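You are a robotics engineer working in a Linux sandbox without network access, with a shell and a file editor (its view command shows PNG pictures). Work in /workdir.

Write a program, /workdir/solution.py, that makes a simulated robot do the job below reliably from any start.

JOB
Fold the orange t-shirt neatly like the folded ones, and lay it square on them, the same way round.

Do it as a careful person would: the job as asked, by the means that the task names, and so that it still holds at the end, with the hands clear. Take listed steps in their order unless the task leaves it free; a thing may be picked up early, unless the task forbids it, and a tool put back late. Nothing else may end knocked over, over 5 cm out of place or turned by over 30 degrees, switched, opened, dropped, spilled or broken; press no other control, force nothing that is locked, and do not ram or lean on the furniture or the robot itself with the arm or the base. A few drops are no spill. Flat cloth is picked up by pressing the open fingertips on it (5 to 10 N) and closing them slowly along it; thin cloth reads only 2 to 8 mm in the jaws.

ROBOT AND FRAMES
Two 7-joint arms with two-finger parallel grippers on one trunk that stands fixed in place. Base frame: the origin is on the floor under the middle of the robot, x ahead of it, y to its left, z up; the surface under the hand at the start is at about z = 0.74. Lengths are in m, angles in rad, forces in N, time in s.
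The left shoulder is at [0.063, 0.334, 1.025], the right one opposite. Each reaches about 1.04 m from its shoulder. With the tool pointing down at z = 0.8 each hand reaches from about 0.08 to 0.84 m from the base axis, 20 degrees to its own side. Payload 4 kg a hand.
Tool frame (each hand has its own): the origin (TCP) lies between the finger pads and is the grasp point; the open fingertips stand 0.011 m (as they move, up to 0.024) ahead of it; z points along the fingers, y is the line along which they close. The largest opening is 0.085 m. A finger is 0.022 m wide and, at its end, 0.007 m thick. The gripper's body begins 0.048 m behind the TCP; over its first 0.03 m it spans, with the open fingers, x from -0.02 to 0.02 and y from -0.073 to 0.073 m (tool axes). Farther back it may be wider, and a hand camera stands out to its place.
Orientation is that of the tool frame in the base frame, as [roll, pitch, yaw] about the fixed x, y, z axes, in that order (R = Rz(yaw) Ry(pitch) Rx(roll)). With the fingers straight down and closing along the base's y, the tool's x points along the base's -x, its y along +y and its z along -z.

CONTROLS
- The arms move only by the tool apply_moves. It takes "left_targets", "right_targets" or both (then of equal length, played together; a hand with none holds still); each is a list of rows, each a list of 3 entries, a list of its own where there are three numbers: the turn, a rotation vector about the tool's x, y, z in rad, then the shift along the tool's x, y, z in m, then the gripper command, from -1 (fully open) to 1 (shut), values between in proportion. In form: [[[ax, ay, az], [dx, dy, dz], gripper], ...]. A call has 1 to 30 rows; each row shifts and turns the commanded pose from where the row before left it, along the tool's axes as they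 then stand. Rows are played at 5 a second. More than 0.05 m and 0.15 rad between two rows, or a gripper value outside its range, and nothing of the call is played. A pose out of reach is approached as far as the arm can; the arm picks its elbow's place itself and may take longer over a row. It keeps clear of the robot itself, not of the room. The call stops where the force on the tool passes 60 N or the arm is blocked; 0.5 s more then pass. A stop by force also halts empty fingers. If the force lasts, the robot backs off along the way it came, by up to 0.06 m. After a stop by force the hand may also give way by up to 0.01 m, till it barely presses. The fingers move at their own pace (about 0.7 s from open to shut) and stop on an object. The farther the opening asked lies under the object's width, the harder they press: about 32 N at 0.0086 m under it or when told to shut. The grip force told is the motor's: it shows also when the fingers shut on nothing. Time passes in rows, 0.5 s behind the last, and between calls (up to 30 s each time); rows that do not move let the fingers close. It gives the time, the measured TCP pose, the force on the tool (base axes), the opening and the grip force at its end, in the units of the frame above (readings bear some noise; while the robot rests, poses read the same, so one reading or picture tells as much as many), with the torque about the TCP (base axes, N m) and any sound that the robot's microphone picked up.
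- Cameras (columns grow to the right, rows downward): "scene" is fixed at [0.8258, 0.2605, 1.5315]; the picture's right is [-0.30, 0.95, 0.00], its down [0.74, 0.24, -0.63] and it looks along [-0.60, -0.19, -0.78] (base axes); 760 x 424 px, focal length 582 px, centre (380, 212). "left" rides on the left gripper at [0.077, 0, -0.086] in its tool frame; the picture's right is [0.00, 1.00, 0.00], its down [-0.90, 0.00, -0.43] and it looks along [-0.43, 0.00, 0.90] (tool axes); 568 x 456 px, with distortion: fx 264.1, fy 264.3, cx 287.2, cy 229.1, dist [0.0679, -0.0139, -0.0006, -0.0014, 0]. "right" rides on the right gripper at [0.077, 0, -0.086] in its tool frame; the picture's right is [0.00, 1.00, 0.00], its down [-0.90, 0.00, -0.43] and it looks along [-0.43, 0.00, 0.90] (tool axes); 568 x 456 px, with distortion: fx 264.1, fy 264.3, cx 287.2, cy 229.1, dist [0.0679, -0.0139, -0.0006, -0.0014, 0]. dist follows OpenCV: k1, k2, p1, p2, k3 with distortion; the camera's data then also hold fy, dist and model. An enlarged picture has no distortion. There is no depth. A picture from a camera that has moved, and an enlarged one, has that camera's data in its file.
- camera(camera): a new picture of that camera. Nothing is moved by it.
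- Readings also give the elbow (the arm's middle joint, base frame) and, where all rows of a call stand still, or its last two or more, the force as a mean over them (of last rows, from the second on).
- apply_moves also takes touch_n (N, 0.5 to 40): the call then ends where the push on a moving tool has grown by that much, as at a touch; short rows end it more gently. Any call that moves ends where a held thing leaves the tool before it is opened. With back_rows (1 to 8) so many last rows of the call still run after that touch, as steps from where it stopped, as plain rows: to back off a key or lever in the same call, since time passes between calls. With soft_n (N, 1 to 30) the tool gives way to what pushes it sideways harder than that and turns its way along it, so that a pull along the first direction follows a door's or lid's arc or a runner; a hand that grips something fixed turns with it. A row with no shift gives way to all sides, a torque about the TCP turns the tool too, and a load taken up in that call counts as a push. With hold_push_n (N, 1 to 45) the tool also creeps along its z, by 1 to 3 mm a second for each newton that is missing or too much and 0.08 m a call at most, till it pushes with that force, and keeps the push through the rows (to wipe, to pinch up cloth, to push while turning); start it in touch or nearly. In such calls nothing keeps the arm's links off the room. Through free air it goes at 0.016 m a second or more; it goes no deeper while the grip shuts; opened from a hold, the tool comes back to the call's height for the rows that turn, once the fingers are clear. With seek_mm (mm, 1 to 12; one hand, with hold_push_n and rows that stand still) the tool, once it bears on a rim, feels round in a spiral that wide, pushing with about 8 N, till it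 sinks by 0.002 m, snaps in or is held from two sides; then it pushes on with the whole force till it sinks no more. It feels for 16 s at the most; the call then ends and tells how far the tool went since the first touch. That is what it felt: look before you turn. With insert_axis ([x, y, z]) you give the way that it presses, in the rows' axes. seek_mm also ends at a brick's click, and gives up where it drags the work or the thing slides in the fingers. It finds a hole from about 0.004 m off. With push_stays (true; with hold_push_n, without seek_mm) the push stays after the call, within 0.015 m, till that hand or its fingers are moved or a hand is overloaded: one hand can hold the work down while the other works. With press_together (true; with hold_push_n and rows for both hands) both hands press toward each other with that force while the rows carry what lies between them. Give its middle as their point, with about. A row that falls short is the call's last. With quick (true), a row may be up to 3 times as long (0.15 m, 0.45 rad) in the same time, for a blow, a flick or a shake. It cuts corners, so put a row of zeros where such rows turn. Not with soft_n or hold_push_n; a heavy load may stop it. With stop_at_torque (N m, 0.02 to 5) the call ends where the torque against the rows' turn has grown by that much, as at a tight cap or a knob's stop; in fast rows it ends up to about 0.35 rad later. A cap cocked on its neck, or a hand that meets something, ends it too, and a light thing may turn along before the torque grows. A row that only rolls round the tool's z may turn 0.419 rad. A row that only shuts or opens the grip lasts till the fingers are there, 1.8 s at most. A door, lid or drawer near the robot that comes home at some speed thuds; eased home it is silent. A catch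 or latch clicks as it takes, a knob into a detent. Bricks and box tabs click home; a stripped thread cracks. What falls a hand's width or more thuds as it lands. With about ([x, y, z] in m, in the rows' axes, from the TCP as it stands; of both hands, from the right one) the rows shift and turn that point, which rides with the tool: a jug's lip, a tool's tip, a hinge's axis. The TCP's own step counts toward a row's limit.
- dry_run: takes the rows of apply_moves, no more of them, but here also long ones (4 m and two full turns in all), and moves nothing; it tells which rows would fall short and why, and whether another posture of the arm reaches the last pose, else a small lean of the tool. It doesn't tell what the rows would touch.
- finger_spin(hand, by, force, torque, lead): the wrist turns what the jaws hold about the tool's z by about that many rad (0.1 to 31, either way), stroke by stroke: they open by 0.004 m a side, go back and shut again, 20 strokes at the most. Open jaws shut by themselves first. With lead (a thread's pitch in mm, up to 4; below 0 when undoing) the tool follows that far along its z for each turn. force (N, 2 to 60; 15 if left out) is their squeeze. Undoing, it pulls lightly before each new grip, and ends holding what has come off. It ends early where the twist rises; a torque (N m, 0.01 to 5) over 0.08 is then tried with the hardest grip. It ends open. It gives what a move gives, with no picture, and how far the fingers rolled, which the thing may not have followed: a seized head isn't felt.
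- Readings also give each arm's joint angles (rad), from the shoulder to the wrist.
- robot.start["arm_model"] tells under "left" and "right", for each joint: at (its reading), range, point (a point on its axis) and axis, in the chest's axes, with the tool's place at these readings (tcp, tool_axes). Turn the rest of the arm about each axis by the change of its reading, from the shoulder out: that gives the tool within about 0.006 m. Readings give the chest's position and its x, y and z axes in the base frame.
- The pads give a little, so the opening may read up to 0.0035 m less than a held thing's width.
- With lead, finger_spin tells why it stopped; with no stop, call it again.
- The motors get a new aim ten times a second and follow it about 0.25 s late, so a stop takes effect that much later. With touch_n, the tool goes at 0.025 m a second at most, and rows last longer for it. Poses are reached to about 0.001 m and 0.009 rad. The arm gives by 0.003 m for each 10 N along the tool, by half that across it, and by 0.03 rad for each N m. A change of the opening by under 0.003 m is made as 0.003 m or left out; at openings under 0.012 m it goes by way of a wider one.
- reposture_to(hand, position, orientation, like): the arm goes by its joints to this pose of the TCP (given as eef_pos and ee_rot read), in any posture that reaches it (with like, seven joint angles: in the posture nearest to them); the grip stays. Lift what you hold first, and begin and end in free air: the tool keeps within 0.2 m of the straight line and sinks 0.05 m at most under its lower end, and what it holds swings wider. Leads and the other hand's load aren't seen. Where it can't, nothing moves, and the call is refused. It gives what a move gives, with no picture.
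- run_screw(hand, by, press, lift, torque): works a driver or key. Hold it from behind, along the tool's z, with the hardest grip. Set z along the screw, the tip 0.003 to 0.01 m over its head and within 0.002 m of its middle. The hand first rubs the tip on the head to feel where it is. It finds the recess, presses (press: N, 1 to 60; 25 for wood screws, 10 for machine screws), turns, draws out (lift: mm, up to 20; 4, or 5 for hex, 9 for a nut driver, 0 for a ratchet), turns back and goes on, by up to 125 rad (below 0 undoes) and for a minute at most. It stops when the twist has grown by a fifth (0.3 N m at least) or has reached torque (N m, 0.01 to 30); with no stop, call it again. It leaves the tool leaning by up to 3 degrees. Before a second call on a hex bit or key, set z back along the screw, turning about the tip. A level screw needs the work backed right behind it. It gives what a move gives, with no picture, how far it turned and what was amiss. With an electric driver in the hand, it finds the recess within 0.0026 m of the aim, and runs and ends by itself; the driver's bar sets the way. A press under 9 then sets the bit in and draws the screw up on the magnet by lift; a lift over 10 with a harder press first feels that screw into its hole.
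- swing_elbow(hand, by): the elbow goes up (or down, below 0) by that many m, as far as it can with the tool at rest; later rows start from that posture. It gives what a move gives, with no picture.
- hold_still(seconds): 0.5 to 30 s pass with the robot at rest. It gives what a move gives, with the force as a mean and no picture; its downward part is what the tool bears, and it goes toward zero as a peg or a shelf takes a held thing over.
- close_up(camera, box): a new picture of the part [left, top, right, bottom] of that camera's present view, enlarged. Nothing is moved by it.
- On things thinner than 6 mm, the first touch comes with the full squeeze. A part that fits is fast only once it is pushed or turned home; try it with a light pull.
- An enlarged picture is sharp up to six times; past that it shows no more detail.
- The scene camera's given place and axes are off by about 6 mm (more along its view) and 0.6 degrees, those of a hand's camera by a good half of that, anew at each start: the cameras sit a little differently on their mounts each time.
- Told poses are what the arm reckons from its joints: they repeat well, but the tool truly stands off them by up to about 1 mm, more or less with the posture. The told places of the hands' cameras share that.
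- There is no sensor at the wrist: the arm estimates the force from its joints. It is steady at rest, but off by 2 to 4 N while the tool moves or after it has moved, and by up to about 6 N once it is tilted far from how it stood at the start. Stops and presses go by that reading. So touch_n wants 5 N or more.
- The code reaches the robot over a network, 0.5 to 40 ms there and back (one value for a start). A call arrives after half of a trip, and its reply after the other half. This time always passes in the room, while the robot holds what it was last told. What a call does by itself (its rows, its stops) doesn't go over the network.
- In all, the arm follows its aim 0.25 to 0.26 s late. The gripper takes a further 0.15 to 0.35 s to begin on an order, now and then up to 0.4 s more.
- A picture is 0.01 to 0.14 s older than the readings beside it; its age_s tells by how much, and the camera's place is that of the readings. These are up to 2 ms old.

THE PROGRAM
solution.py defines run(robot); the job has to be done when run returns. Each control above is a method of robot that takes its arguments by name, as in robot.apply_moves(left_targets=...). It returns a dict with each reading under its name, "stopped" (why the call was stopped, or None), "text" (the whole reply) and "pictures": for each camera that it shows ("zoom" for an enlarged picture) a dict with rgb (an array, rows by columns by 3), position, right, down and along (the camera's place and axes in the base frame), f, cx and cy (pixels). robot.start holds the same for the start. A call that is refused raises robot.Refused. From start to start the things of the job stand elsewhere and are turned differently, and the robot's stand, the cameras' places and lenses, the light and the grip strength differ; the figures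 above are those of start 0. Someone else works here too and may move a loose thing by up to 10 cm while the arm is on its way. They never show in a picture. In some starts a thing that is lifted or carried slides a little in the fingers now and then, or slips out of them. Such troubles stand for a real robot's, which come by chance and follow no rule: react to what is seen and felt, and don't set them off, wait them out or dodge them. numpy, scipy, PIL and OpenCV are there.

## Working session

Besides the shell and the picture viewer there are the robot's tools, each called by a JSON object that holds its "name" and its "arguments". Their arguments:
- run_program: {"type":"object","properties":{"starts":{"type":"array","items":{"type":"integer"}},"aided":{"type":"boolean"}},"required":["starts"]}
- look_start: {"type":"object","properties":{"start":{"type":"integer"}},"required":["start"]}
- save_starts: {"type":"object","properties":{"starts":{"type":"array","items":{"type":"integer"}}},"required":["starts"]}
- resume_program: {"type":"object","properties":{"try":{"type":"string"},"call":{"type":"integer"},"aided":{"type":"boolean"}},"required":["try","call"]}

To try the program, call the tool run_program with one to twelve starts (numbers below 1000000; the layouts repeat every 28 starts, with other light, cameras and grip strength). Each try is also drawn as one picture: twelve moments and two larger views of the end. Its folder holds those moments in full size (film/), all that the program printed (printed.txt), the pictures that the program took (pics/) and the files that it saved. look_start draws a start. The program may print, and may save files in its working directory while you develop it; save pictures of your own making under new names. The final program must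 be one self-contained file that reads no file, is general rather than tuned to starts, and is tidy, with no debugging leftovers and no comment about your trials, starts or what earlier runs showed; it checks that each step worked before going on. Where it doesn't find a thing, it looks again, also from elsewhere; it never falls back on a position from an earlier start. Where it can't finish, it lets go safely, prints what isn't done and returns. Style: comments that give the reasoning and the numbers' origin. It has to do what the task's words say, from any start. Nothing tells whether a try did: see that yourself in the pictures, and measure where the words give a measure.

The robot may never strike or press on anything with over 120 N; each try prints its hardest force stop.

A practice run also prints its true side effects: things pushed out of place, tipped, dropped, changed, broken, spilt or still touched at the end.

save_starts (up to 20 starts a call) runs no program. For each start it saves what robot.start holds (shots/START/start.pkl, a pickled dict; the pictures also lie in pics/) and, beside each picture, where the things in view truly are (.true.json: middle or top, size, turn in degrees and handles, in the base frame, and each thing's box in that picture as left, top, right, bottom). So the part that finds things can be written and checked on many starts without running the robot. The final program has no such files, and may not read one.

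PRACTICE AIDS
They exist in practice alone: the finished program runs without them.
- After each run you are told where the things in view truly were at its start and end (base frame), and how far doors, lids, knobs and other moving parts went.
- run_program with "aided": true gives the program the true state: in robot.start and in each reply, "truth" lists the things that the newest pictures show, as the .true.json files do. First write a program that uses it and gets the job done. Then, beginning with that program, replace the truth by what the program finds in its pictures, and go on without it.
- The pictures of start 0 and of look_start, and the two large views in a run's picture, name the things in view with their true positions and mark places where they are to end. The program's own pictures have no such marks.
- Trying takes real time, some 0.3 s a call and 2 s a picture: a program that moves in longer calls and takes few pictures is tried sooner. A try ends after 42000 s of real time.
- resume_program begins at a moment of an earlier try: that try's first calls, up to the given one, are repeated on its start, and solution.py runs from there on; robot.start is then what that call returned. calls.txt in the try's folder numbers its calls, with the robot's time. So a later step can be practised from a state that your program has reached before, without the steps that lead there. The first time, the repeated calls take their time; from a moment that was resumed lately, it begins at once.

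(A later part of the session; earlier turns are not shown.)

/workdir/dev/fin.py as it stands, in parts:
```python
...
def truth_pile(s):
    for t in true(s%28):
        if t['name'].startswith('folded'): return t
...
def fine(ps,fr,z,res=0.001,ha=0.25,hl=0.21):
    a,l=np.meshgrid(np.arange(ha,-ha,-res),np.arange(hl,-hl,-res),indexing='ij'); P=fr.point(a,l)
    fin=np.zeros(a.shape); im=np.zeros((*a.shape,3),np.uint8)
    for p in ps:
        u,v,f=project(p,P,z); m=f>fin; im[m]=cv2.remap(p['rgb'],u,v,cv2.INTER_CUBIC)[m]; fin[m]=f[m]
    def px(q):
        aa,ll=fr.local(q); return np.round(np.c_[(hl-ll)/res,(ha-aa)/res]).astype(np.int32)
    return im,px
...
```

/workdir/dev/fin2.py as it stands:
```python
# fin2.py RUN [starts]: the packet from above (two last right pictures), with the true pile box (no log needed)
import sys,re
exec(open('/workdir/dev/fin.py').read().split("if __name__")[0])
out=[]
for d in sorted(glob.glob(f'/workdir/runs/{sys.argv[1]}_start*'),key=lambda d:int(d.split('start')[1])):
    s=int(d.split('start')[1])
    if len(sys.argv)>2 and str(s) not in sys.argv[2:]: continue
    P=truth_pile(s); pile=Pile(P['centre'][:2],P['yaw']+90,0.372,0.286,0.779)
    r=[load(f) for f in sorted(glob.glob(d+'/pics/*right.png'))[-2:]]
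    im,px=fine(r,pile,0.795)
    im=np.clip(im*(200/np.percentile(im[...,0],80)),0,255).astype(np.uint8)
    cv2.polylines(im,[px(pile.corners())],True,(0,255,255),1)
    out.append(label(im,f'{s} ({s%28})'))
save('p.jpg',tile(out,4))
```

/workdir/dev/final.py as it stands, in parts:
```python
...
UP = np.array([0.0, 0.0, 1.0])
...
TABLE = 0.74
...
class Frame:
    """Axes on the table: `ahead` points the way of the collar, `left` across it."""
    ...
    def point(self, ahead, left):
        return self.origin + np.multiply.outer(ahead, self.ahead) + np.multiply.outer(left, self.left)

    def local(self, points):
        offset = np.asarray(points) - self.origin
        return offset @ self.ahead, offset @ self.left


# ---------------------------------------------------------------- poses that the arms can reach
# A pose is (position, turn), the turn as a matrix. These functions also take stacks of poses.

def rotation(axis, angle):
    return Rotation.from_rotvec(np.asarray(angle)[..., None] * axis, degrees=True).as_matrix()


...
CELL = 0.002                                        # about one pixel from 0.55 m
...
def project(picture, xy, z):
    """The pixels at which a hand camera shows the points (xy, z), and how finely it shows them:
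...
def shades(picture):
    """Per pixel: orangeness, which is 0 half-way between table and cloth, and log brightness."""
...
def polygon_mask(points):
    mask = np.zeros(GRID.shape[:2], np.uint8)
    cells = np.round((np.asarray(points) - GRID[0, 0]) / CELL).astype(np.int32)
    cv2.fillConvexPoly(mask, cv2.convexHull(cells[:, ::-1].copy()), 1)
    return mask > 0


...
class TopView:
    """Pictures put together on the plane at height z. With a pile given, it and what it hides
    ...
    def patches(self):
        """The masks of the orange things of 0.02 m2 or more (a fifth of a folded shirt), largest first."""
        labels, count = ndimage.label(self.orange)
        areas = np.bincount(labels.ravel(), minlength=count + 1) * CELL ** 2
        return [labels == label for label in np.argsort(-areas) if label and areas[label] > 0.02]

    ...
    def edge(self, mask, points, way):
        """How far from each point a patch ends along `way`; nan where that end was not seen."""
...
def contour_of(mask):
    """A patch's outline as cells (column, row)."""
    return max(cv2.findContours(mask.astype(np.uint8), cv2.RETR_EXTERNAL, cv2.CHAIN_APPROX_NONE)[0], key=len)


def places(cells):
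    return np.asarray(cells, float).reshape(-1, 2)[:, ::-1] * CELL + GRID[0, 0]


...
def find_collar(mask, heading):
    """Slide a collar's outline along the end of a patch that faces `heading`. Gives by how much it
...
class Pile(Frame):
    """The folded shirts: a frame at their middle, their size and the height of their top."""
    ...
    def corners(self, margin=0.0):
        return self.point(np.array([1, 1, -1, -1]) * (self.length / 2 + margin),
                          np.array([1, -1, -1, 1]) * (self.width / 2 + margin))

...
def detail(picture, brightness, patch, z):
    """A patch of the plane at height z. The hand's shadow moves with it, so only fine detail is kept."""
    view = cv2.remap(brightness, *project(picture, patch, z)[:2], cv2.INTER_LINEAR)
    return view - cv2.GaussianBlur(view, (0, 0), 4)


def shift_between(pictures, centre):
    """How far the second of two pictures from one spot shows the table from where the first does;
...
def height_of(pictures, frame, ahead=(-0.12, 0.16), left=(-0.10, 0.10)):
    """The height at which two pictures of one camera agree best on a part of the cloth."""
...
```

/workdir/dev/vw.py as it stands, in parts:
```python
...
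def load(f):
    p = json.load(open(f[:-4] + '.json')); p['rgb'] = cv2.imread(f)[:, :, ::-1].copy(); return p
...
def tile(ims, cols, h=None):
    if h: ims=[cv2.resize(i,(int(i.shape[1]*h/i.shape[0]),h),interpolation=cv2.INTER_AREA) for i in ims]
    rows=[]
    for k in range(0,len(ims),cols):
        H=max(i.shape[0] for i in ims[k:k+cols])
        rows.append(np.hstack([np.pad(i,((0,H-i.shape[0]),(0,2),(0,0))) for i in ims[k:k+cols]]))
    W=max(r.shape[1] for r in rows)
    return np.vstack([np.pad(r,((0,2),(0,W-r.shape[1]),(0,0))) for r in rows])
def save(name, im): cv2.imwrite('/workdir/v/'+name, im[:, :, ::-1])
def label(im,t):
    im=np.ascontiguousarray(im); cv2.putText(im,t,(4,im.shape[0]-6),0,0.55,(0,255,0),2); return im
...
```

View /workdir/v/p.jpg

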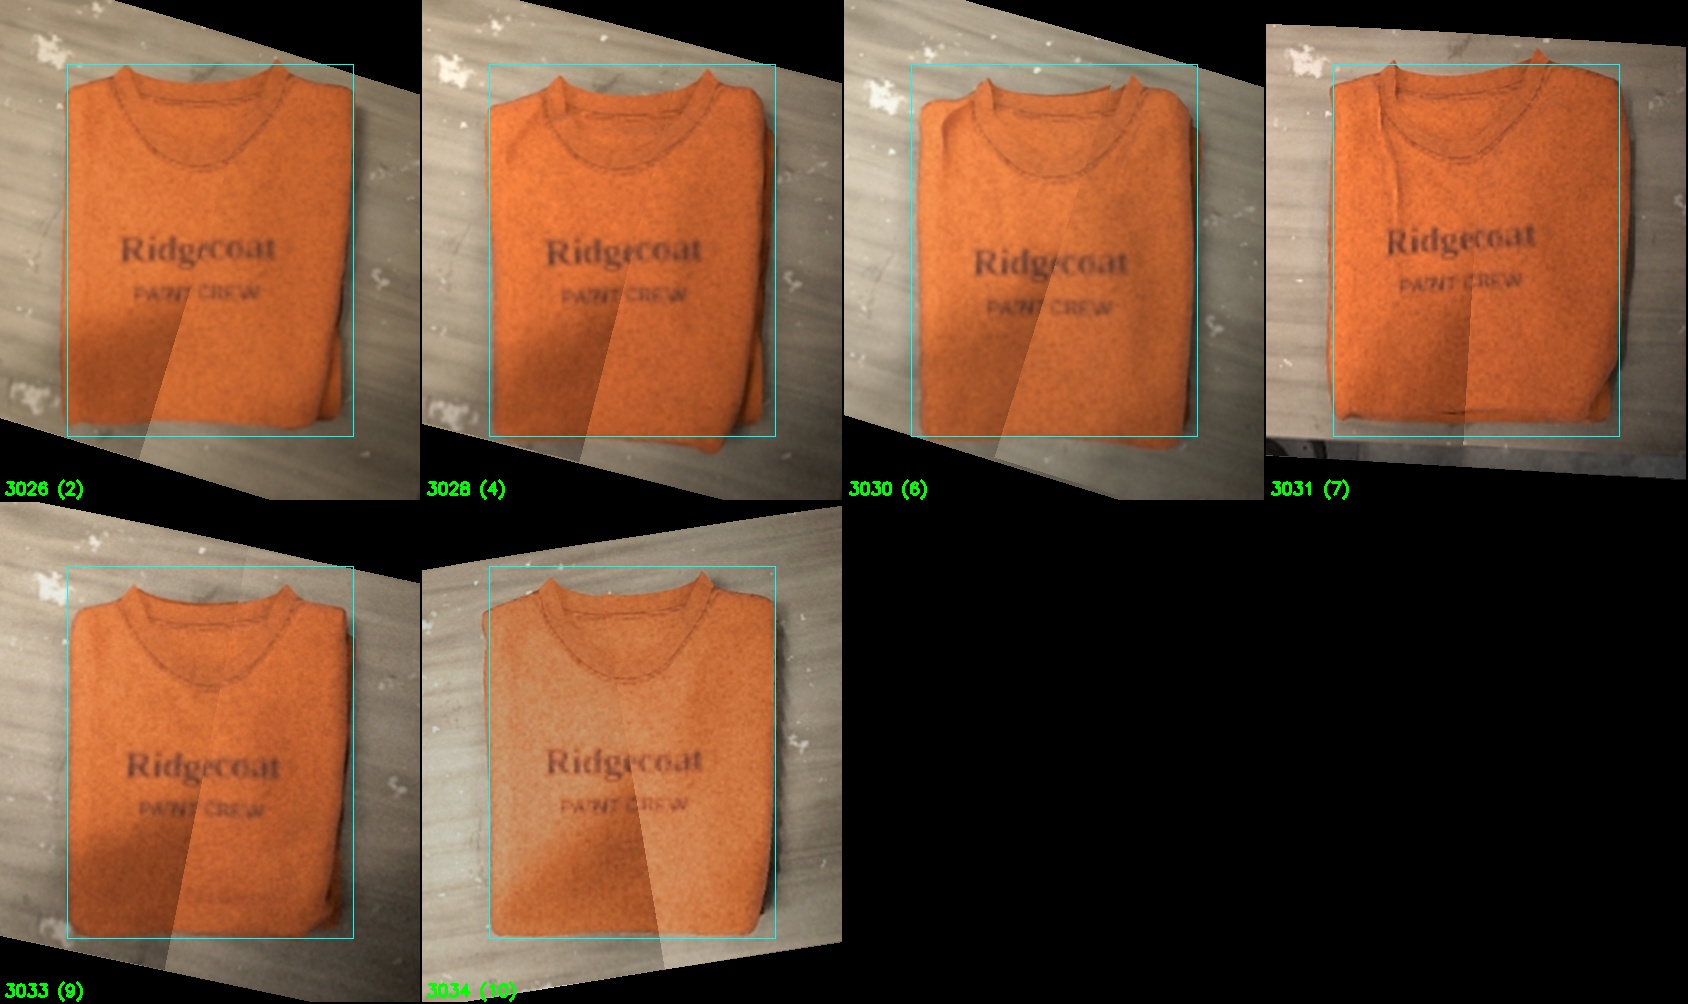

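```bash
cd /workdir; python dev/fin2.py 038 3035 3036 3037 3040 3042 3044; cat dev/fin.py
```

```text
# fin.py RUN [starts]: the packet from above, with the true pile outline
import sys,re
exec(open('/workdir/dev/t1.py').read())
def truth_pile(s):
    for t in true(s%28):
        if t['name'].startswith('folded'): return t
def pile_from_log(d):
    ls=[l for l in open(d+'/log.txt') if l.startswith('   pile')]
    v=[float(x) for x in re.findall(r'-?\d+\.?\d*',ls[-1])]
    return Pile(v[:2],v[2],*v[3:6])
def fine(ps,fr,z,res=0.001,ha=0.25,hl=0.21):
    a,l=np.meshgrid(np.arange(ha,-ha,-res),np.arange(hl,-hl,-res),indexing='ij'); P=fr.point(a,l)
    fin=np.zeros(a.shape); im=np.zeros((*a.shape,3),np.uint8)
    for p in ps:
        u,v,f=project(p,P,z); m=f>fin; im[m]=cv2.remap(p['rgb'],u,v,cv2.INTER_CUBIC)[m]; fin[m]=f[m]
    def px(q):
        aa,ll=fr.local(q); return np.round(np.c_[(hl-ll)/res,(ha-aa)/res]).astype(np.int32)
    return im,px
if __name__=='__main__':
    out=[]
    ds=sorted(glob.glob(f'/workdir/runs/{sys.argv[1]}_start*'),key=lambda d:int(d.split('start')[1]))
    for d in ds:
        s=int(d.split('start')[1])
        if len(sys.argv)>2 and str(s) not in sys.argv[2:]: continue
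        if re.search('TROUBLE|Traceback|is not folded',open(d+'/printed.txt').read()): continue
        ps=pics(os.path.basename(d)); r=[p for k,p in ps.items() if 'right' in k]
        pile=pile_from_log(d)
        im,px=fine(r[-2:],pile,0.79)
        im=np.clip(im*(200/np.percentile(im[...,0],80)),0,255).astype(np.uint8)
        cv2.polylines(im,[px(pile.corners())],True,(0,255,255),1)
        T=open(d+'/log.txt').read(); out.append(label(im,f'{s} ({s%28}) '+' '.join(re.findall(r'variant \d+ (.*)',T)[:1]+re.findall(r'chosen (.*)',T)[-1:])))
    save('p.jpg',tile(out,4))
```

View /workdir/v/p.jpg

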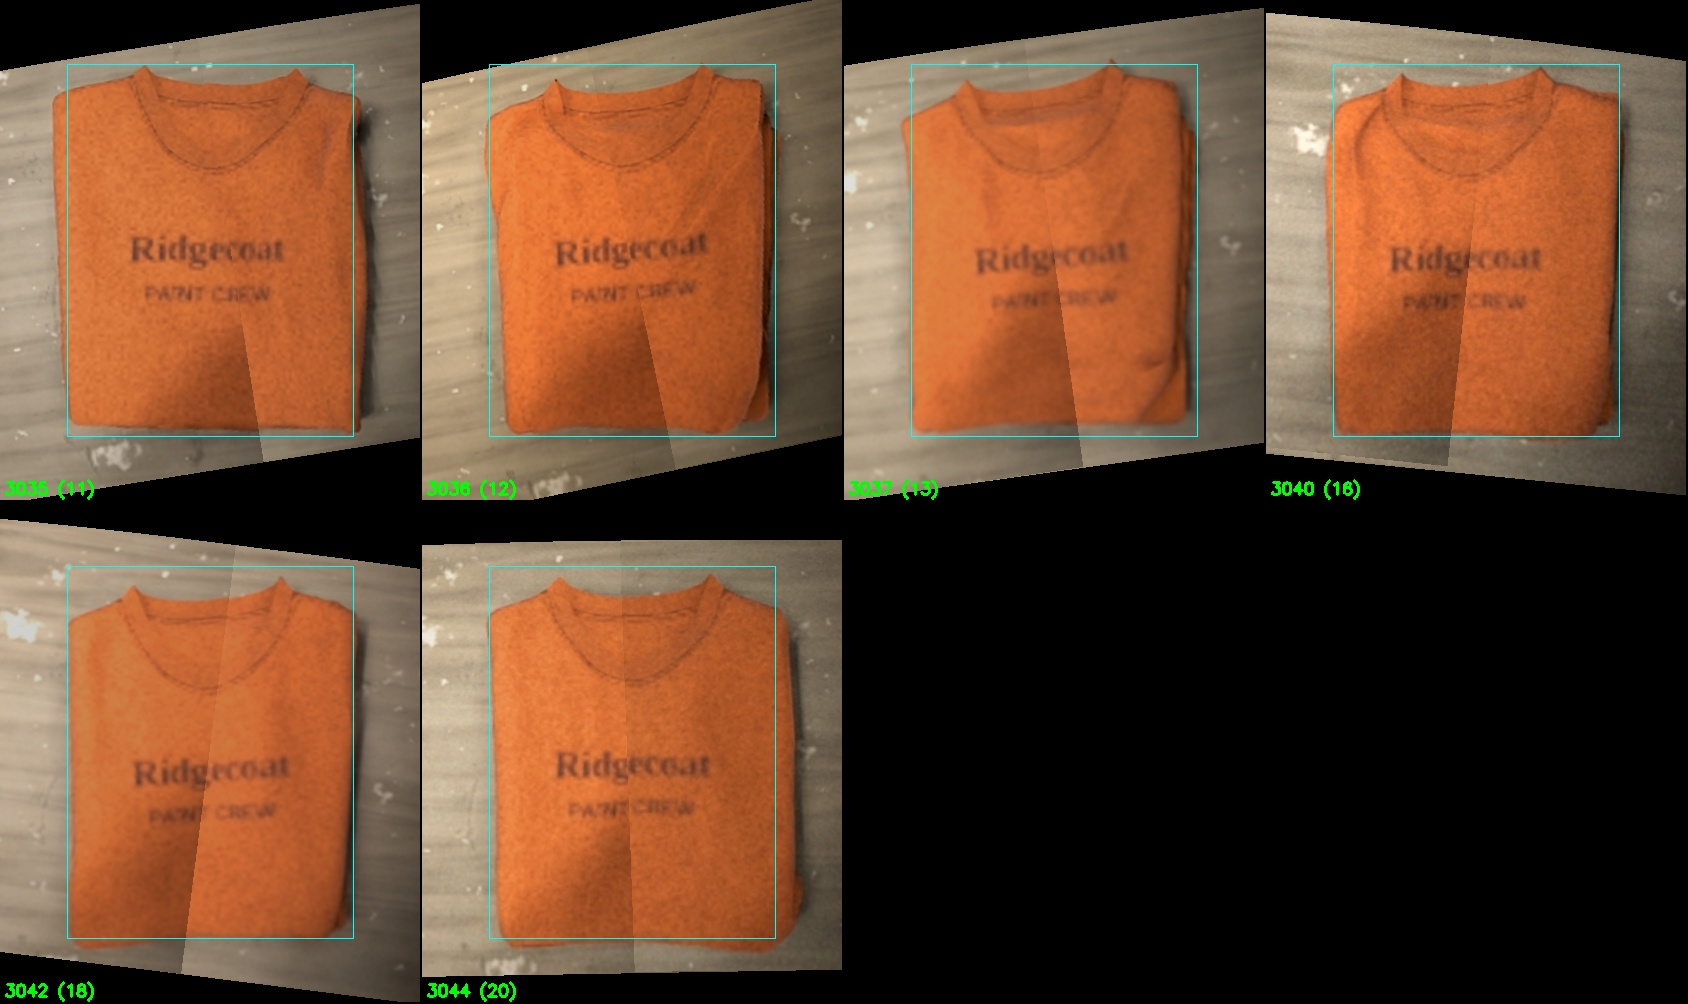

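```bash
cd /workdir; ls runs/038_start3044/pics runs/038_start3044/film; cat dev/t1.py; cat dev/hm.py | head -60
```

```text
runs/038_start3044/film:
00_0s.png
01_25s.png
02_43s.png
03_57s.png
04_73s.png
05_93s.png
06_112s.png
07_134s.png
08_160s.png
09_179s.png
10_212s.png
11_243s.png

runs/038_start3044/pics:
000_left.json
000_left.png
000_right.json
000_right.png
000_scene.json
000_scene.png
005_left.json
005_left.png
008_left.json
008_left.png
010_right.json
010_right.png
014_right.json
014_right.png
018_left.json
018_left.png
020_left.json
020_left.png
022_left.json
022_left.png
025_right.json
025_right.png
027_right.json
027_right.png
029_right.json
029_right.png
033_right.json
033_right.png
035_right.json
035_right.png
039_left.json
039_left.png
041_left.json
041_left.png
044_left.json
044_left.png
050_left.json
050_left.png
051_right.json
051_right.png
064_right.json
064_right.png
066_right.json
066_right.png
070_left.json
070_left.png
072_left.json
072_left.png
075_left.json
075_left.png
081_left.json
081_left.png
082_right.json
082_right.png
095_right.json
095_right.png
097_right.json
097_right.png
100_left.json
100_left.png
102_left.json
102_left.png
105_left.json
105_left.png
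111_left.json
111_left.png
112_right.json
112_right.png
122_right.json
122_right.png
125_right.json
125_right.png
130_left.json
130_left.png
133_left.json
133_left.png
136_left.json
136_left.png
145_right.json
145_right.png
146_left.json
146_left.png
157_right.json
157_right.png
159_right.json
159_right.png
import sys; sys.path.insert(0,'/workdir/dev')
import vw, glob, json, os
from vw import load, tile, label, save
src=''.join(open('/workdir/dev/src/'+f).read() for f in sorted(os.listdir('/workdir/dev/src')) if f.endswith('.py'))
exec(src)
def pics(run): return {os.path.basename(f)[:-4]: load(f) for f in sorted(glob.glob(f'/workdir/runs/{run}/pics/*.png'))}
def colour(ps, z=CLOTH):
    fin=np.zeros(GRID.shape[:2]); im=np.zeros((*fin.shape,3),np.uint8)
    for p in ps:
        u,v,f=project(p,GRID,z); m=f>fin; im[m]=cv2.remap(p['rgb'],u,v,cv2.INTER_LINEAR)[m]; fin[m]=f[m]
    return im
def outline(im,m,c=(0,255,0)):
    im[m&~ndimage.binary_erosion(m)]=c; return im
def dot(im,p,c=(0,0,255),r=3):
    q=np.round((np.asarray(p)-GRID[0,0])/CELL).astype(int); cv2.circle(im,(int(q[1]),int(q[0])),r,c,-1)
def line(im,a,b,c=(0,255,255)):
    q=np.round((np.array([a,b])-GRID[0,0])/CELL).astype(int); cv2.line(im,(int(q[0,1]),int(q[0,0])),(int(q[1,1]),int(q[1,0])),c,1)
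def crop(im,x0,x1,y0,y1):
    i=lambda v,k:max(0,int(round((v-GRID[0,0,k])/CELL)))
    return np.ascontiguousarray(im[i(x0,0):i(x0,0)+int((x1-x0)/CELL),i(y0,1):i(y0,1)+int((y1-y0)/CELL)][::-1,::-1])
def true(s): return json.load(open(glob.glob(f'/workdir/shots/{s}/pics/*scene.true.json')[0]))['things']
SS=[8,10,11,12,13,14,15,17,19,20,21,26]
# hm.py RUN [starts]: height map of the packet from the two last pictures
import sys,re
exec(open('/workdir/dev/fin.py').read().split("if __name__")[0])
out=[]
for d in sorted(glob.glob(f'/workdir/runs/{sys.argv[1]}_start*'),key=lambda d:int(d.split('start')[1])):
    s=d.split('start')[1]
    if len(sys.argv)>2 and s not in sys.argv[2:]: continue
    if re.search('TROUBLE|Traceback|is not folded',open(d+'/printed.txt').read()): continue
    pile=pile_from_log(d); r=[p for k,p in pics(os.path.basename(d)).items() if 'right' in k][-2:]
    a,l=np.meshgrid(np.arange(.22,-.22,-.002),np.arange(.18,-.18,-.002),indexing='ij'); P=pile.point(a,l)
    ims=[np.log(p['rgb'].astype(np.float32).mean(-1)+4) for p in r]; zs=np.arange(0.735,0.86,0.001); S=[]
    G=lambda x,s:cv2.GaussianBlur(x,(0,0),s)
    for z in zs:
        v=[cv2.remap(i,*project(p,P,z)[:2],cv2.INTER_LINEAR) for p,i in zip(r,ims)]
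        v=[G(x,0.7)-G(x,3) for x in v]; v=[x/np.sqrt(G(x*x,3)+1e-6) for x in v]
        S.append(G(v[0]*v[1],5))
    H=zs[np.argmax(S,0)]
    im=cv2.applyColorMap(np.clip((H-0.735)/0.11*255,0,255).astype(np.uint8),cv2.COLORMAP_TURBO)[...,::-1]
    im=cv2.resize(im,None,fx=2,fy=2,interpolation=cv2.INTER_NEAREST)
    aa,ll=pile.local(pile.corners()); cv2.polylines(im,[np.round(np.c_[(.18-ll)/.001,(.22-aa)/.001]).astype(np.int32)],True,(255,255,255),1)
    out.append(label(np.ascontiguousarray(im),s))
save('p.jpg',tile(out,5))
```

View /workdir/runs/038_start3044/film.png

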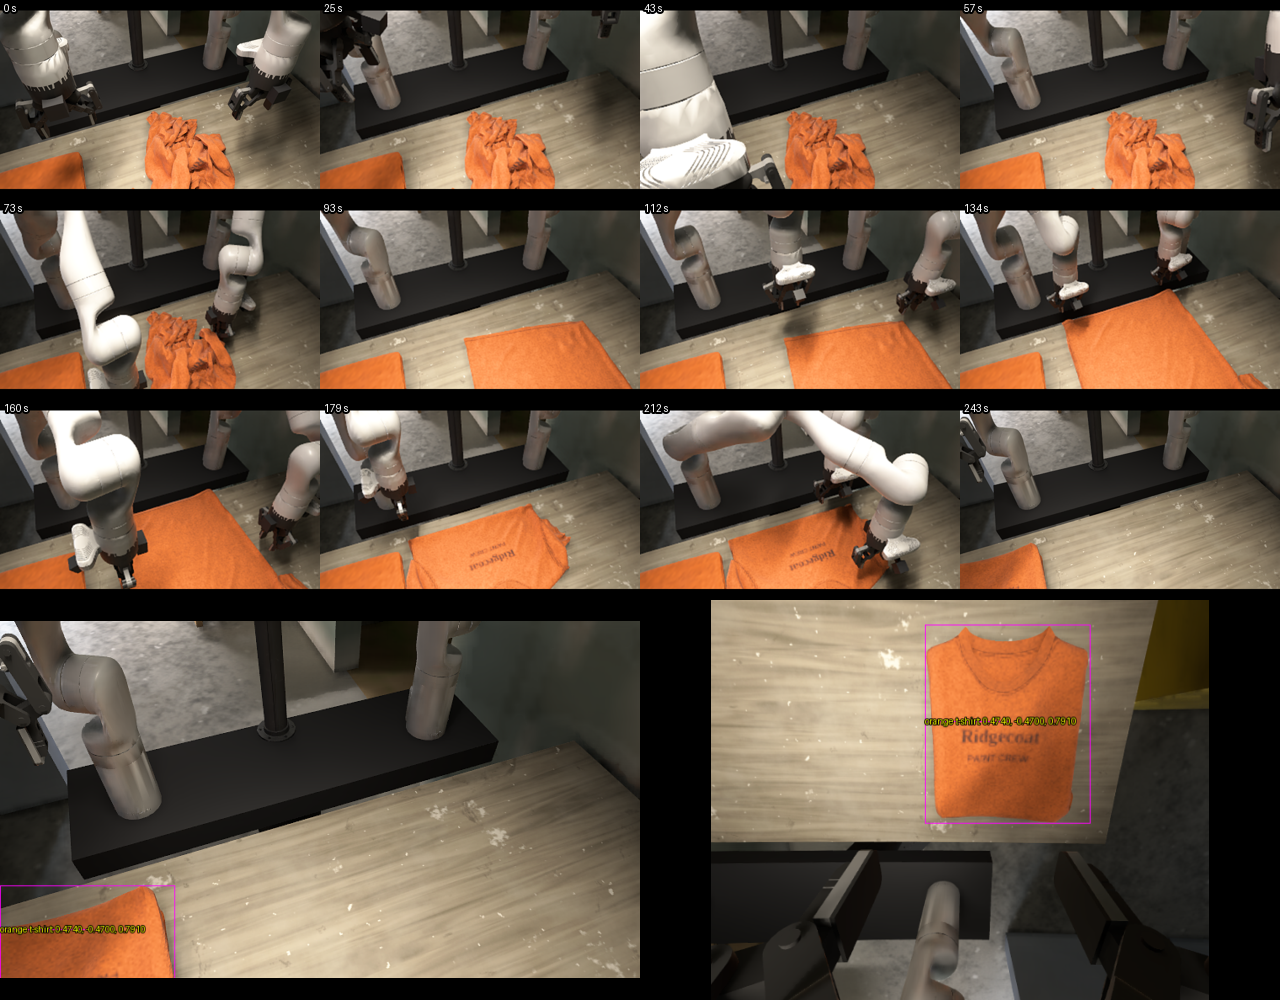

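```bash
cd /workdir; cat > dev/meas.py <<'EOF'
# meas.py RUN [starts]: packet outline against the pile's (same calibrated camera), in mm, in the true pile's frame
import sys,re
exec(open('/workdir/dev/fin.py').read().split("if __name__")[0])
def axes(p): return np.array([p['right'],p['down'],p['along']]).T
def calibrated(ps):
    eye=np.mean([p['position'] for p in ps[1:3]],0); spins=rotation(UP,[-60,60])
    shift=np.linalg.solve((spins[1]-spins[0])[:2,:2],shift_between(ps[1:3],eye[:2]))
    off=axes(ps[1]).T@(-spins[0]@[*shift,0])
    return [{**p,'position':np.array(p['position'])+axes(p)@off} for p in ps]
def prof(ps,pile,z):
    v=TopView(ps,z); m=max(v.patches(),key=lambda m:(m&polygon_mask(pile.corners())).sum())
    a=np.arange(-0.15,0.131,0.01); l=np.arange(-0.11,0.111,0.01)
    L=v.edge(m,pile.point(a,0),pile.left); R=v.edge(m,pile.point(a,0),-pile.left); B=v.edge(m,pile.point(0,l),-pile.ahead)
    c=pile.local(find_collar(m,pile.heading)[1]); return L*1e3,R*1e3,B*1e3,np.array(c)*1e3,m
out=[]
if __name__=='__main__':
  for d in sorted(glob.glob(f'/workdir/runs/{sys.argv[1]}_start*'),key=lambda d:int(d.split('start')[1])):
    s=int(d.split('start')[1])
    if len(sys.argv)>2 and str(s) not in sys.argv[2:]: continue
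    P=truth_pile(s); pile=Pile(P['centre'][:2],P['yaw']+90,0.372,0.286,0.779)
    ps=calibrated([load(f) for f in sorted(glob.glob(d+'/pics/*right.png'))])
    L0,R0,B0,c0,m0=prof(ps[6:8],pile,0.777); L,R,B,c,m=prof(ps[-2:],pile,0.792)
    f=lambda x:'%4.0f[%4.0f %4.0f]'%(np.nanmedian(x),np.nanmin(x),np.nanmax(x))
    dist=ndimage.distance_transform_edt(~m0)*CELL*1e3
    print(s,'pile L %.0f R %.0f B %.0f F %.0f'%(np.nanmedian(L0),np.nanmedian(R0),np.nanmedian(B0),c0[0]),'| out L',f(L-L0),'R',f(R-R0),'B',f(B-B0),'collar %4.0f %4.0f'%tuple(c-c0),'| w %.0f l %.0f'%(np.nanmedian(L+R)-np.nanmedian(L0+R0),np.nanmedian(B)+c[0]-np.nanmedian(B0)-c0[0]),'max out %.0f'%dist[m].max())
    im,px=fine(ps[-2:],pile,0.792); im=np.clip(im*(200/np.percentile(im[...,0],80)),0,255).astype(np.uint8)
    cv2.polylines(im,[px(places(contour_of(m0)))],True,(0,255,255),1); out.append(label(im,f'{s} ({s%28})'))
  save('p.jpg',tile(out,4))
EOF
python dev/meas.py 038
```

```text
3026 pile L 136 R 140 B 179 F 174 | out L   14[   6   16] R   -4[  -6    4] B   -2[  -7    4] collar    9   10 | w 10 l 9 max out 18
3028 pile L 137 R 142 B 179 F 173 | out L    2[   0    6] R   -3[  -4   -2] B   12[  -6   21] collar    4   -3 | w -2 l 14 max out 21
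3030 pile L 133 R 142 B 179 F 175 | out L    2[  -4    4] R   -2[  -6    2] B   12[   7   18] collar   -1   -5 | w 2 l 11 max out 18
3031 pile L 137 R 140 B 178 F 177 | out L   12[   2   16] R    9[  -4   14] B   -4[  -6   -4] collar   17    9 | w 22 l 12 max out 25
3033 pile L 135 R 140 B 178 F 171 | out L    8[   2   11] R   -2[  -7   -2] B    4[  -6   10] collar   -2    3 | w 4 l 3 max out 10
3034 pile L 135 R 140 B 177 F 173 | out L    7[   4   10] R    4[  -4    9] B    8[   4   14] collar    1    2 | w 13 l 9 max out 14
3035 pile L 136 R 142 B 179 F 177 | out L   15[   8   16] R   16[   2   23] B   -4[  -6   -4] collar   12  -12 | w 32 l 7 max out 24
3036 pile L 134 R 140 B 178 F 170 | out L    4[  -2   17] R   -3[  -7   -2] B    1[  -6   10] collar    7    6 | w 2 l 8 max out 24
3037 pile L 135 R 140 B 176 F 173 | out L   10[   4   14] R   -2[  -4    0] B   -4[  -6    8] collar   10   13 | w 8 l 6 max out 25
3040 pile L 137 R 140 B 180 F 174 | out L   16[  10   18] R   -2[  -5    1] B    6[   2   10] collar    7   12 | w 14 l 12 max out 18
3042 pile L 137 R 140 B 180 F 173 | out L    6[   2   10] R    0[  -6    6] B    4[   0   15] collar    3    5 | w 8 l 6 max out 18
3044 pile L 138 R 143 B 182 F 177 | out L    7[   4   10] R   16[   2   30] B   10[   4   18] collar   -0    6 | w 22 l 9 max out 30
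```

View /workdir/v/p.jpg

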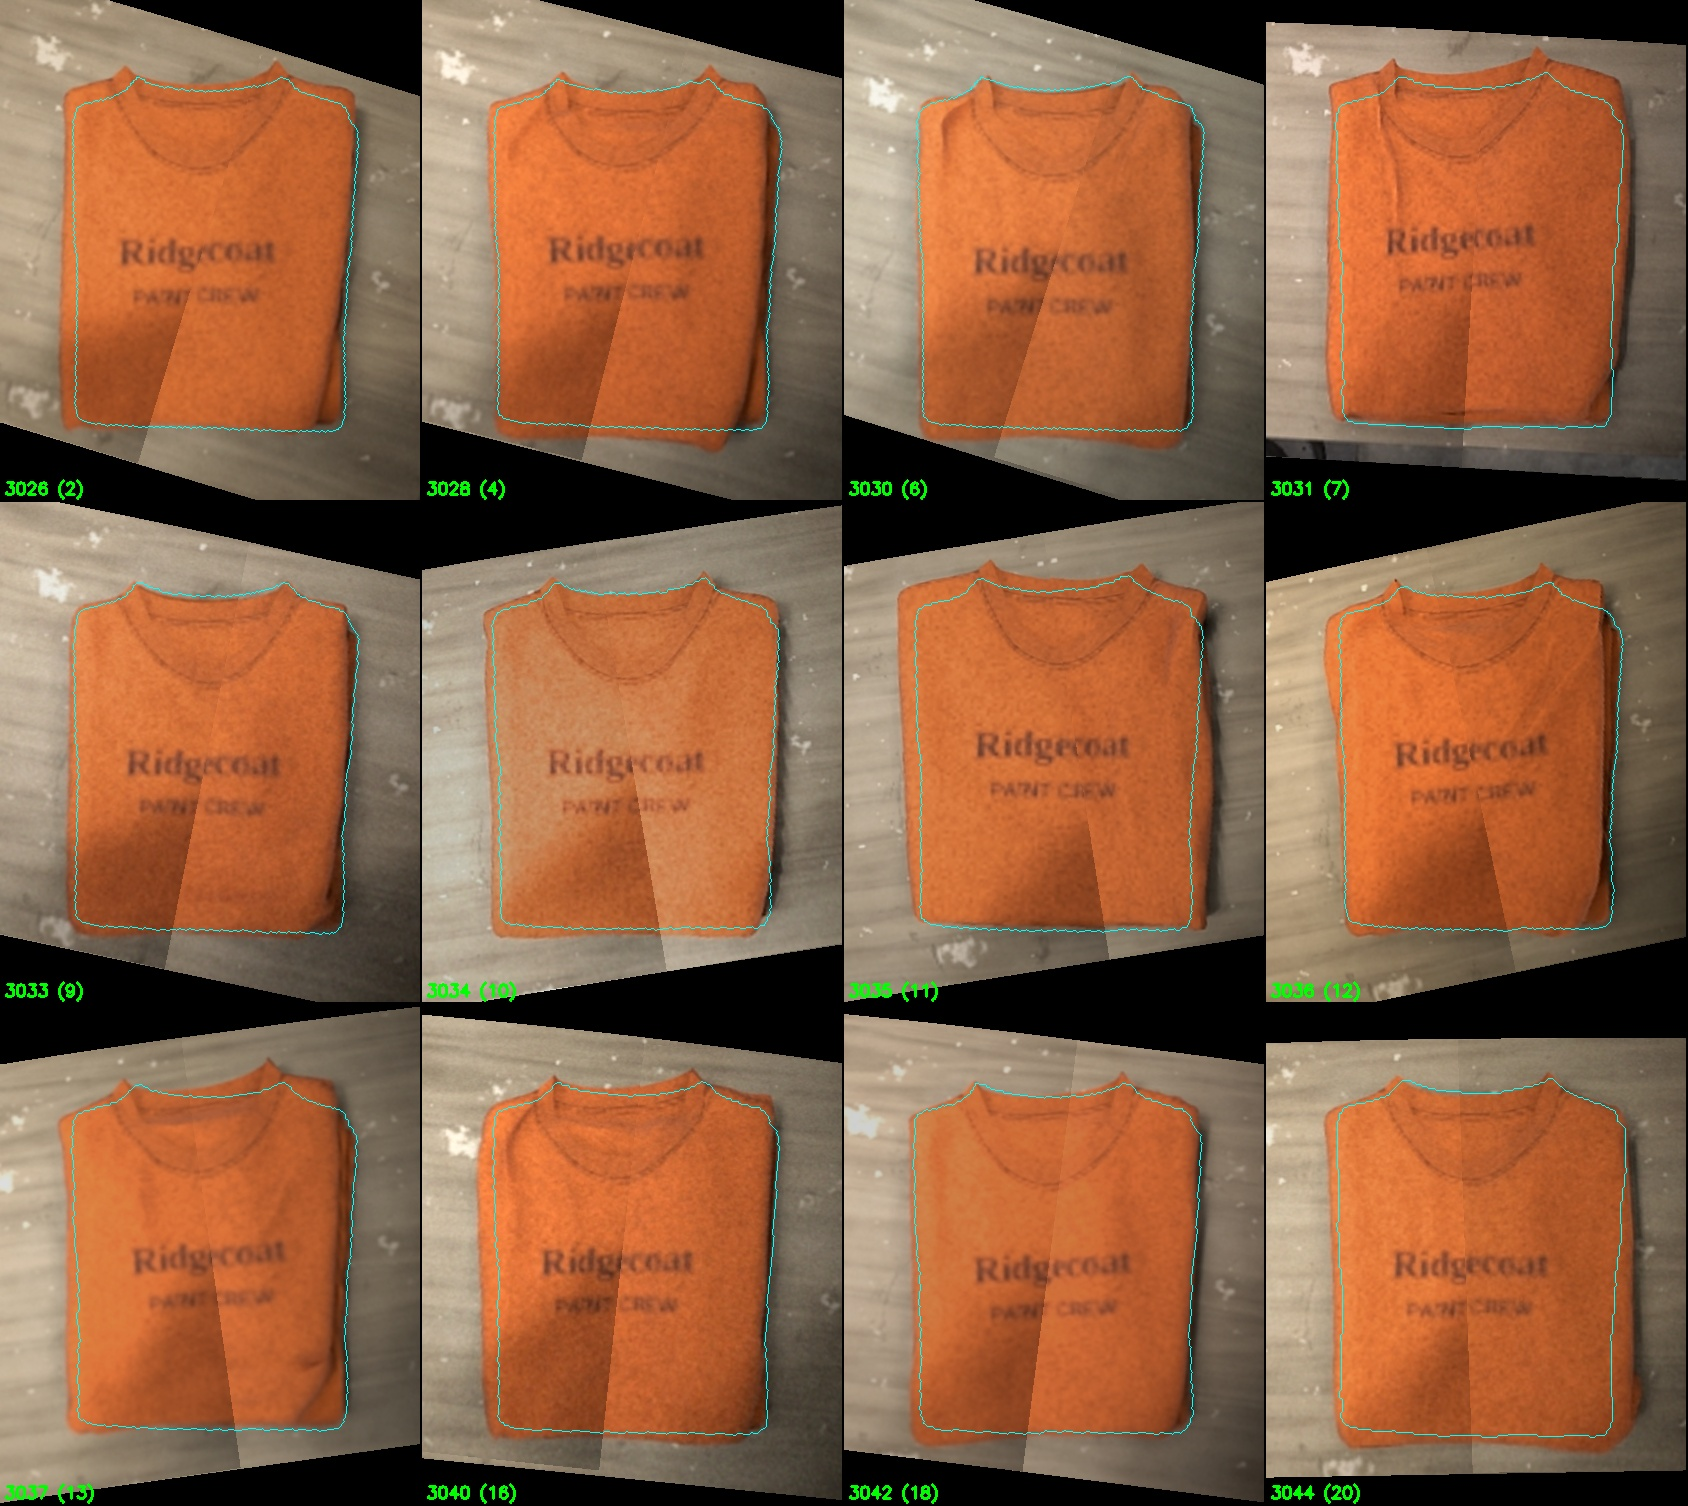

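```bash
cd /workdir; cat > dev/hm2.py <<'EOF'
# hm2.py RUN [starts]: stereo height map of the packet, the outline at its own height, and extents in the true pile's frame
import sys,re
exec(open('/workdir/dev/meas.py').read().split("out=[]")[0])
def heightmap(r,pile):
    a,l=np.meshgrid(np.arange(.23,-.23,-.002),np.arange(.19,-.19,-.002),indexing='ij'); P=pile.point(a,l)
    ims=[np.log(p['rgb'].astype(np.float32).mean(-1)+4) for p in r]; zs=np.arange(0.735,0.86,0.001); S=[]
    G=lambda x,s:cv2.GaussianBlur(x,(0,0),s)
    for z in zs:
        v=[cv2.remap(i,*project(p,P,z)[:2],cv2.INTER_LINEAR) for p,i in zip(r,ims)]
        v=[G(x,0.7)-G(x,3) for x in v]; v=[x/np.sqrt(G(x*x,3)+1e-6) for x in v]
        S.append(G(v[0]*v[1],5))
    return zs[np.argmax(S,0)],a,l
out=[]
if __name__=='__main__':
  for d in sorted(glob.glob(f'/workdir/runs/{sys.argv[1]}_start*'),key=lambda d:int(d.split('start')[1])):
    s=int(d.split('start')[1])
    if len(sys.argv)>2 and str(s) not in sys.argv[2:]: continue
    P=truth_pile(s); pile=Pile(P['centre'][:2],P['yaw']+90,0.372,0.286,0.779)
    ps=calibrated([load(f) for f in sorted(glob.glob(d+'/pics/*right.png'))])
    H,a,l=heightmap(ps[-2:],pile); H0,_,_=heightmap(ps[6:8],pile)
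    inner=(abs(a)<0.14)&(abs(l)<0.11)
    print(s,'pile %.0f'%(1e3*np.median(H0[inner])),'packet p5/50/95',np.round(1e3*np.percentile(H[inner],[5,50,95])),'left strip %.0f right strip %.0f'%tuple(1e3*np.median(H[(abs(a)<0.14)&(abs(l-c)<0.012)]) for c in (0.115,-0.115)))
    im=cv2.applyColorMap(np.clip((H-0.76)/0.08*255,0,255).astype(np.uint8),cv2.COLORMAP_TURBO)[...,::-1]
    im=np.ascontiguousarray(cv2.resize(im,None,fx=2,fy=2,interpolation=cv2.INTER_NEAREST))
    aa,ll=pile.local(pile.corners()); cv2.polylines(im,[np.round(np.c_[(.19-ll)/.001,(.23-aa)/.001]).astype(np.int32)],True,(255,255,255),1)
    out.append(label(im,str(s)))
  save('p.jpg',tile(out,4))
EOF
python dev/hm2.py 038
```

```text
3026 pile 776 packet p5/50/95 [797. 803. 815.] left strip 802 right strip 801
3028 pile 761 packet p5/50/95 [789. 798. 812.] left strip 798 right strip 793
3030 pile 774 packet p5/50/95 [796. 804. 816.] left strip 801 right strip 803
3031 pile 779 packet p5/50/95 [794. 803. 816.] left strip 805 right strip 804
3033 pile 773 packet p5/50/95 [789. 797. 815.] left strip 797 right strip 798
3034 pile 768 packet p5/50/95 [783. 795. 806.] left strip 795 right strip 794
3035 pile 777 packet p5/50/95 [795. 803. 810.] left strip 810 right strip 810
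3036 pile 765 packet p5/50/95 [787. 797. 813.] left strip 794 right strip 801
3037 pile 768 packet p5/50/95 [790. 800. 814.] left strip 796 right strip 788
3040 pile 774 packet p5/50/95 [792. 801. 815.] left strip 802 right strip 802
3042 pile 769 packet p5/50/95 [786. 795. 809.] left strip 795 right strip 795
3044 pile 782 packet p5/50/95 [796. 808. 820.] left strip 807 right strip 810
```

View /workdir/v/p.jpg

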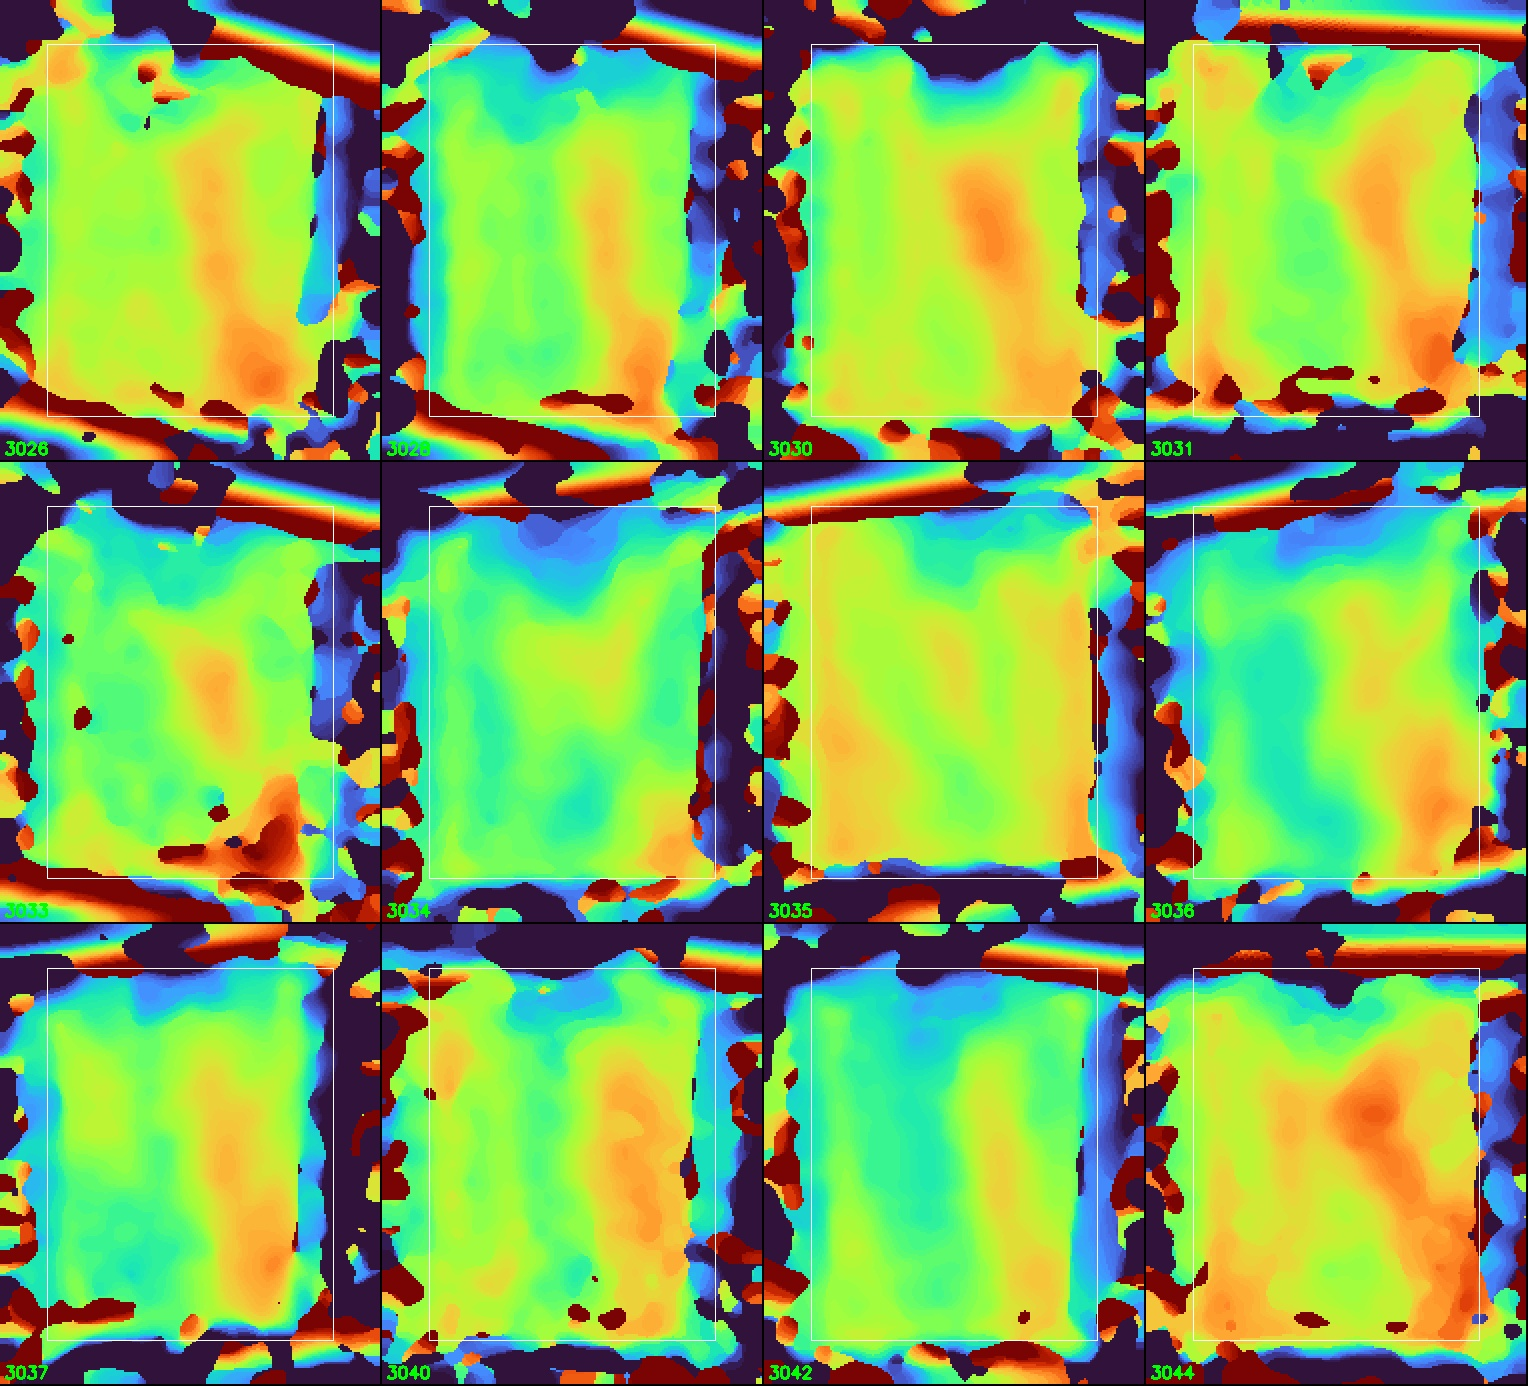

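```bash
cd /workdir; cat > dev/t_h.py <<'EOF'
import sys,re
exec(open('/workdir/dev/meas.py').read().split("out=[]")[0])
def table_h(ps,centre):
    steps=np.arange(-130,131)*CELL
    patch=Frame(centre,0).point(*np.meshgrid(steps,steps,indexing='ij'))
    sh=[shades(p) for p in ps]
    bare=np.ones(patch.shape[:2],bool)
    for p,s in zip(ps,sh):
        u,v,f=project(p,patch,TABLE); bare&=(f>0)&(cv2.remap(s[...,0].copy(),u,v,cv2.INTER_LINEAR)<0)
    bare=ndimage.binary_erosion(bare,iterations=10)
    hs=np.arange(TABLE-0.03,TABLE+0.03,0.001)
    sc=[np.corrcoef([detail(p,s[...,1].copy(),patch,z)[bare] for p,s in zip(ps,sh)])[0,1] for z in hs]
    return hs[np.argmax(sc)],max(sc),bare.mean()
for d in sorted(glob.glob(f'/workdir/runs/{sys.argv[1]}_start*'),key=lambda d:int(d.split('start')[1])):
    s=int(d.split('start')[1])
    P=truth_pile(s); pile=Pile(P['centre'][:2],P['yaw']+90,0.372,0.286,0.779)
    ps=calibrated([load(f) for f in sorted(glob.glob(d+'/pics/*right.png'))])
    pl=calibrated([load(f) for f in sorted(glob.glob(d+'/pics/*left.png'))])
    top=height_of(ps[6:8],pile); h=table_h(ps[6:8],pile.origin)
    h2=table_h(ps[3:5],(0.5,-0.25)); h3=table_h(pl[3:5],(0.5,0.3))
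    print(s,'top %.3f table %.3f (%.2f %.2f) diff %.0f'%(top,*h,1e3*(top-h[0])),'| scan right %.3f (%.2f %.2f)'%h2,'| scan left %.3f (%.2f %.2f)'%h3)
EOF
python dev/t_h.py 038
```

```text
3026 top 0.774 table 0.742 (0.93 0.28) diff 32 | scan right 0.742 (0.88 0.15) | scan left 0.737 (0.86 0.21)
3028 top 0.759 table 0.725 (0.84 0.27) diff 34 | scan right 0.738 (0.86 0.06) | scan left 0.744 (0.97 0.25)
3030 top 0.773 table 0.740 (0.95 0.26) diff 33 | scan right 0.741 (0.96 0.10) | scan left 0.736 (0.95 0.19)
3031 top 0.778 table 0.722 (0.67 0.25) diff 56 | scan right 0.740 (0.92 0.13) | scan left 0.742 (0.94 0.25)
3033 top 0.771 table 0.737 (0.79 0.26) diff 34 | scan right 0.737 (0.78 0.07) | scan left 0.734 (0.92 0.23)
3034 top 0.767 table 0.734 (0.91 0.28) diff 33 | scan right 0.734 (0.88 0.11) | scan left 0.733 (0.91 0.28)
3035 top 0.775 table 0.742 (0.93 0.26) diff 33 | scan right 0.741 (0.76 0.20) | scan left 0.742 (0.91 0.18)
3036 top 0.764 table 0.731 (0.96 0.28) diff 33 | scan right 0.732 (0.93 0.08) | scan left 0.739 (0.91 0.27)
3037 top 0.768 table 0.736 (0.96 0.28) diff 32 | scan right 0.731 (0.96 0.13) | scan left 0.744 (0.97 0.22)
3040 top 0.773 table 0.740 (0.85 0.26) diff 33 | scan right 0.740 (0.82 0.09) | scan left 0.741 (0.96 0.30)
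3042 top 0.768 table 0.735 (0.93 0.27) diff 33 | scan right 0.738 (0.90 0.12) | scan left 0.740 (0.92 0.30)
3044 top 0.780 table 0.747 (0.85 0.24) diff 33 | scan right 0.747 (0.87 0.08) | scan left 0.742 (0.91 0.32)
```

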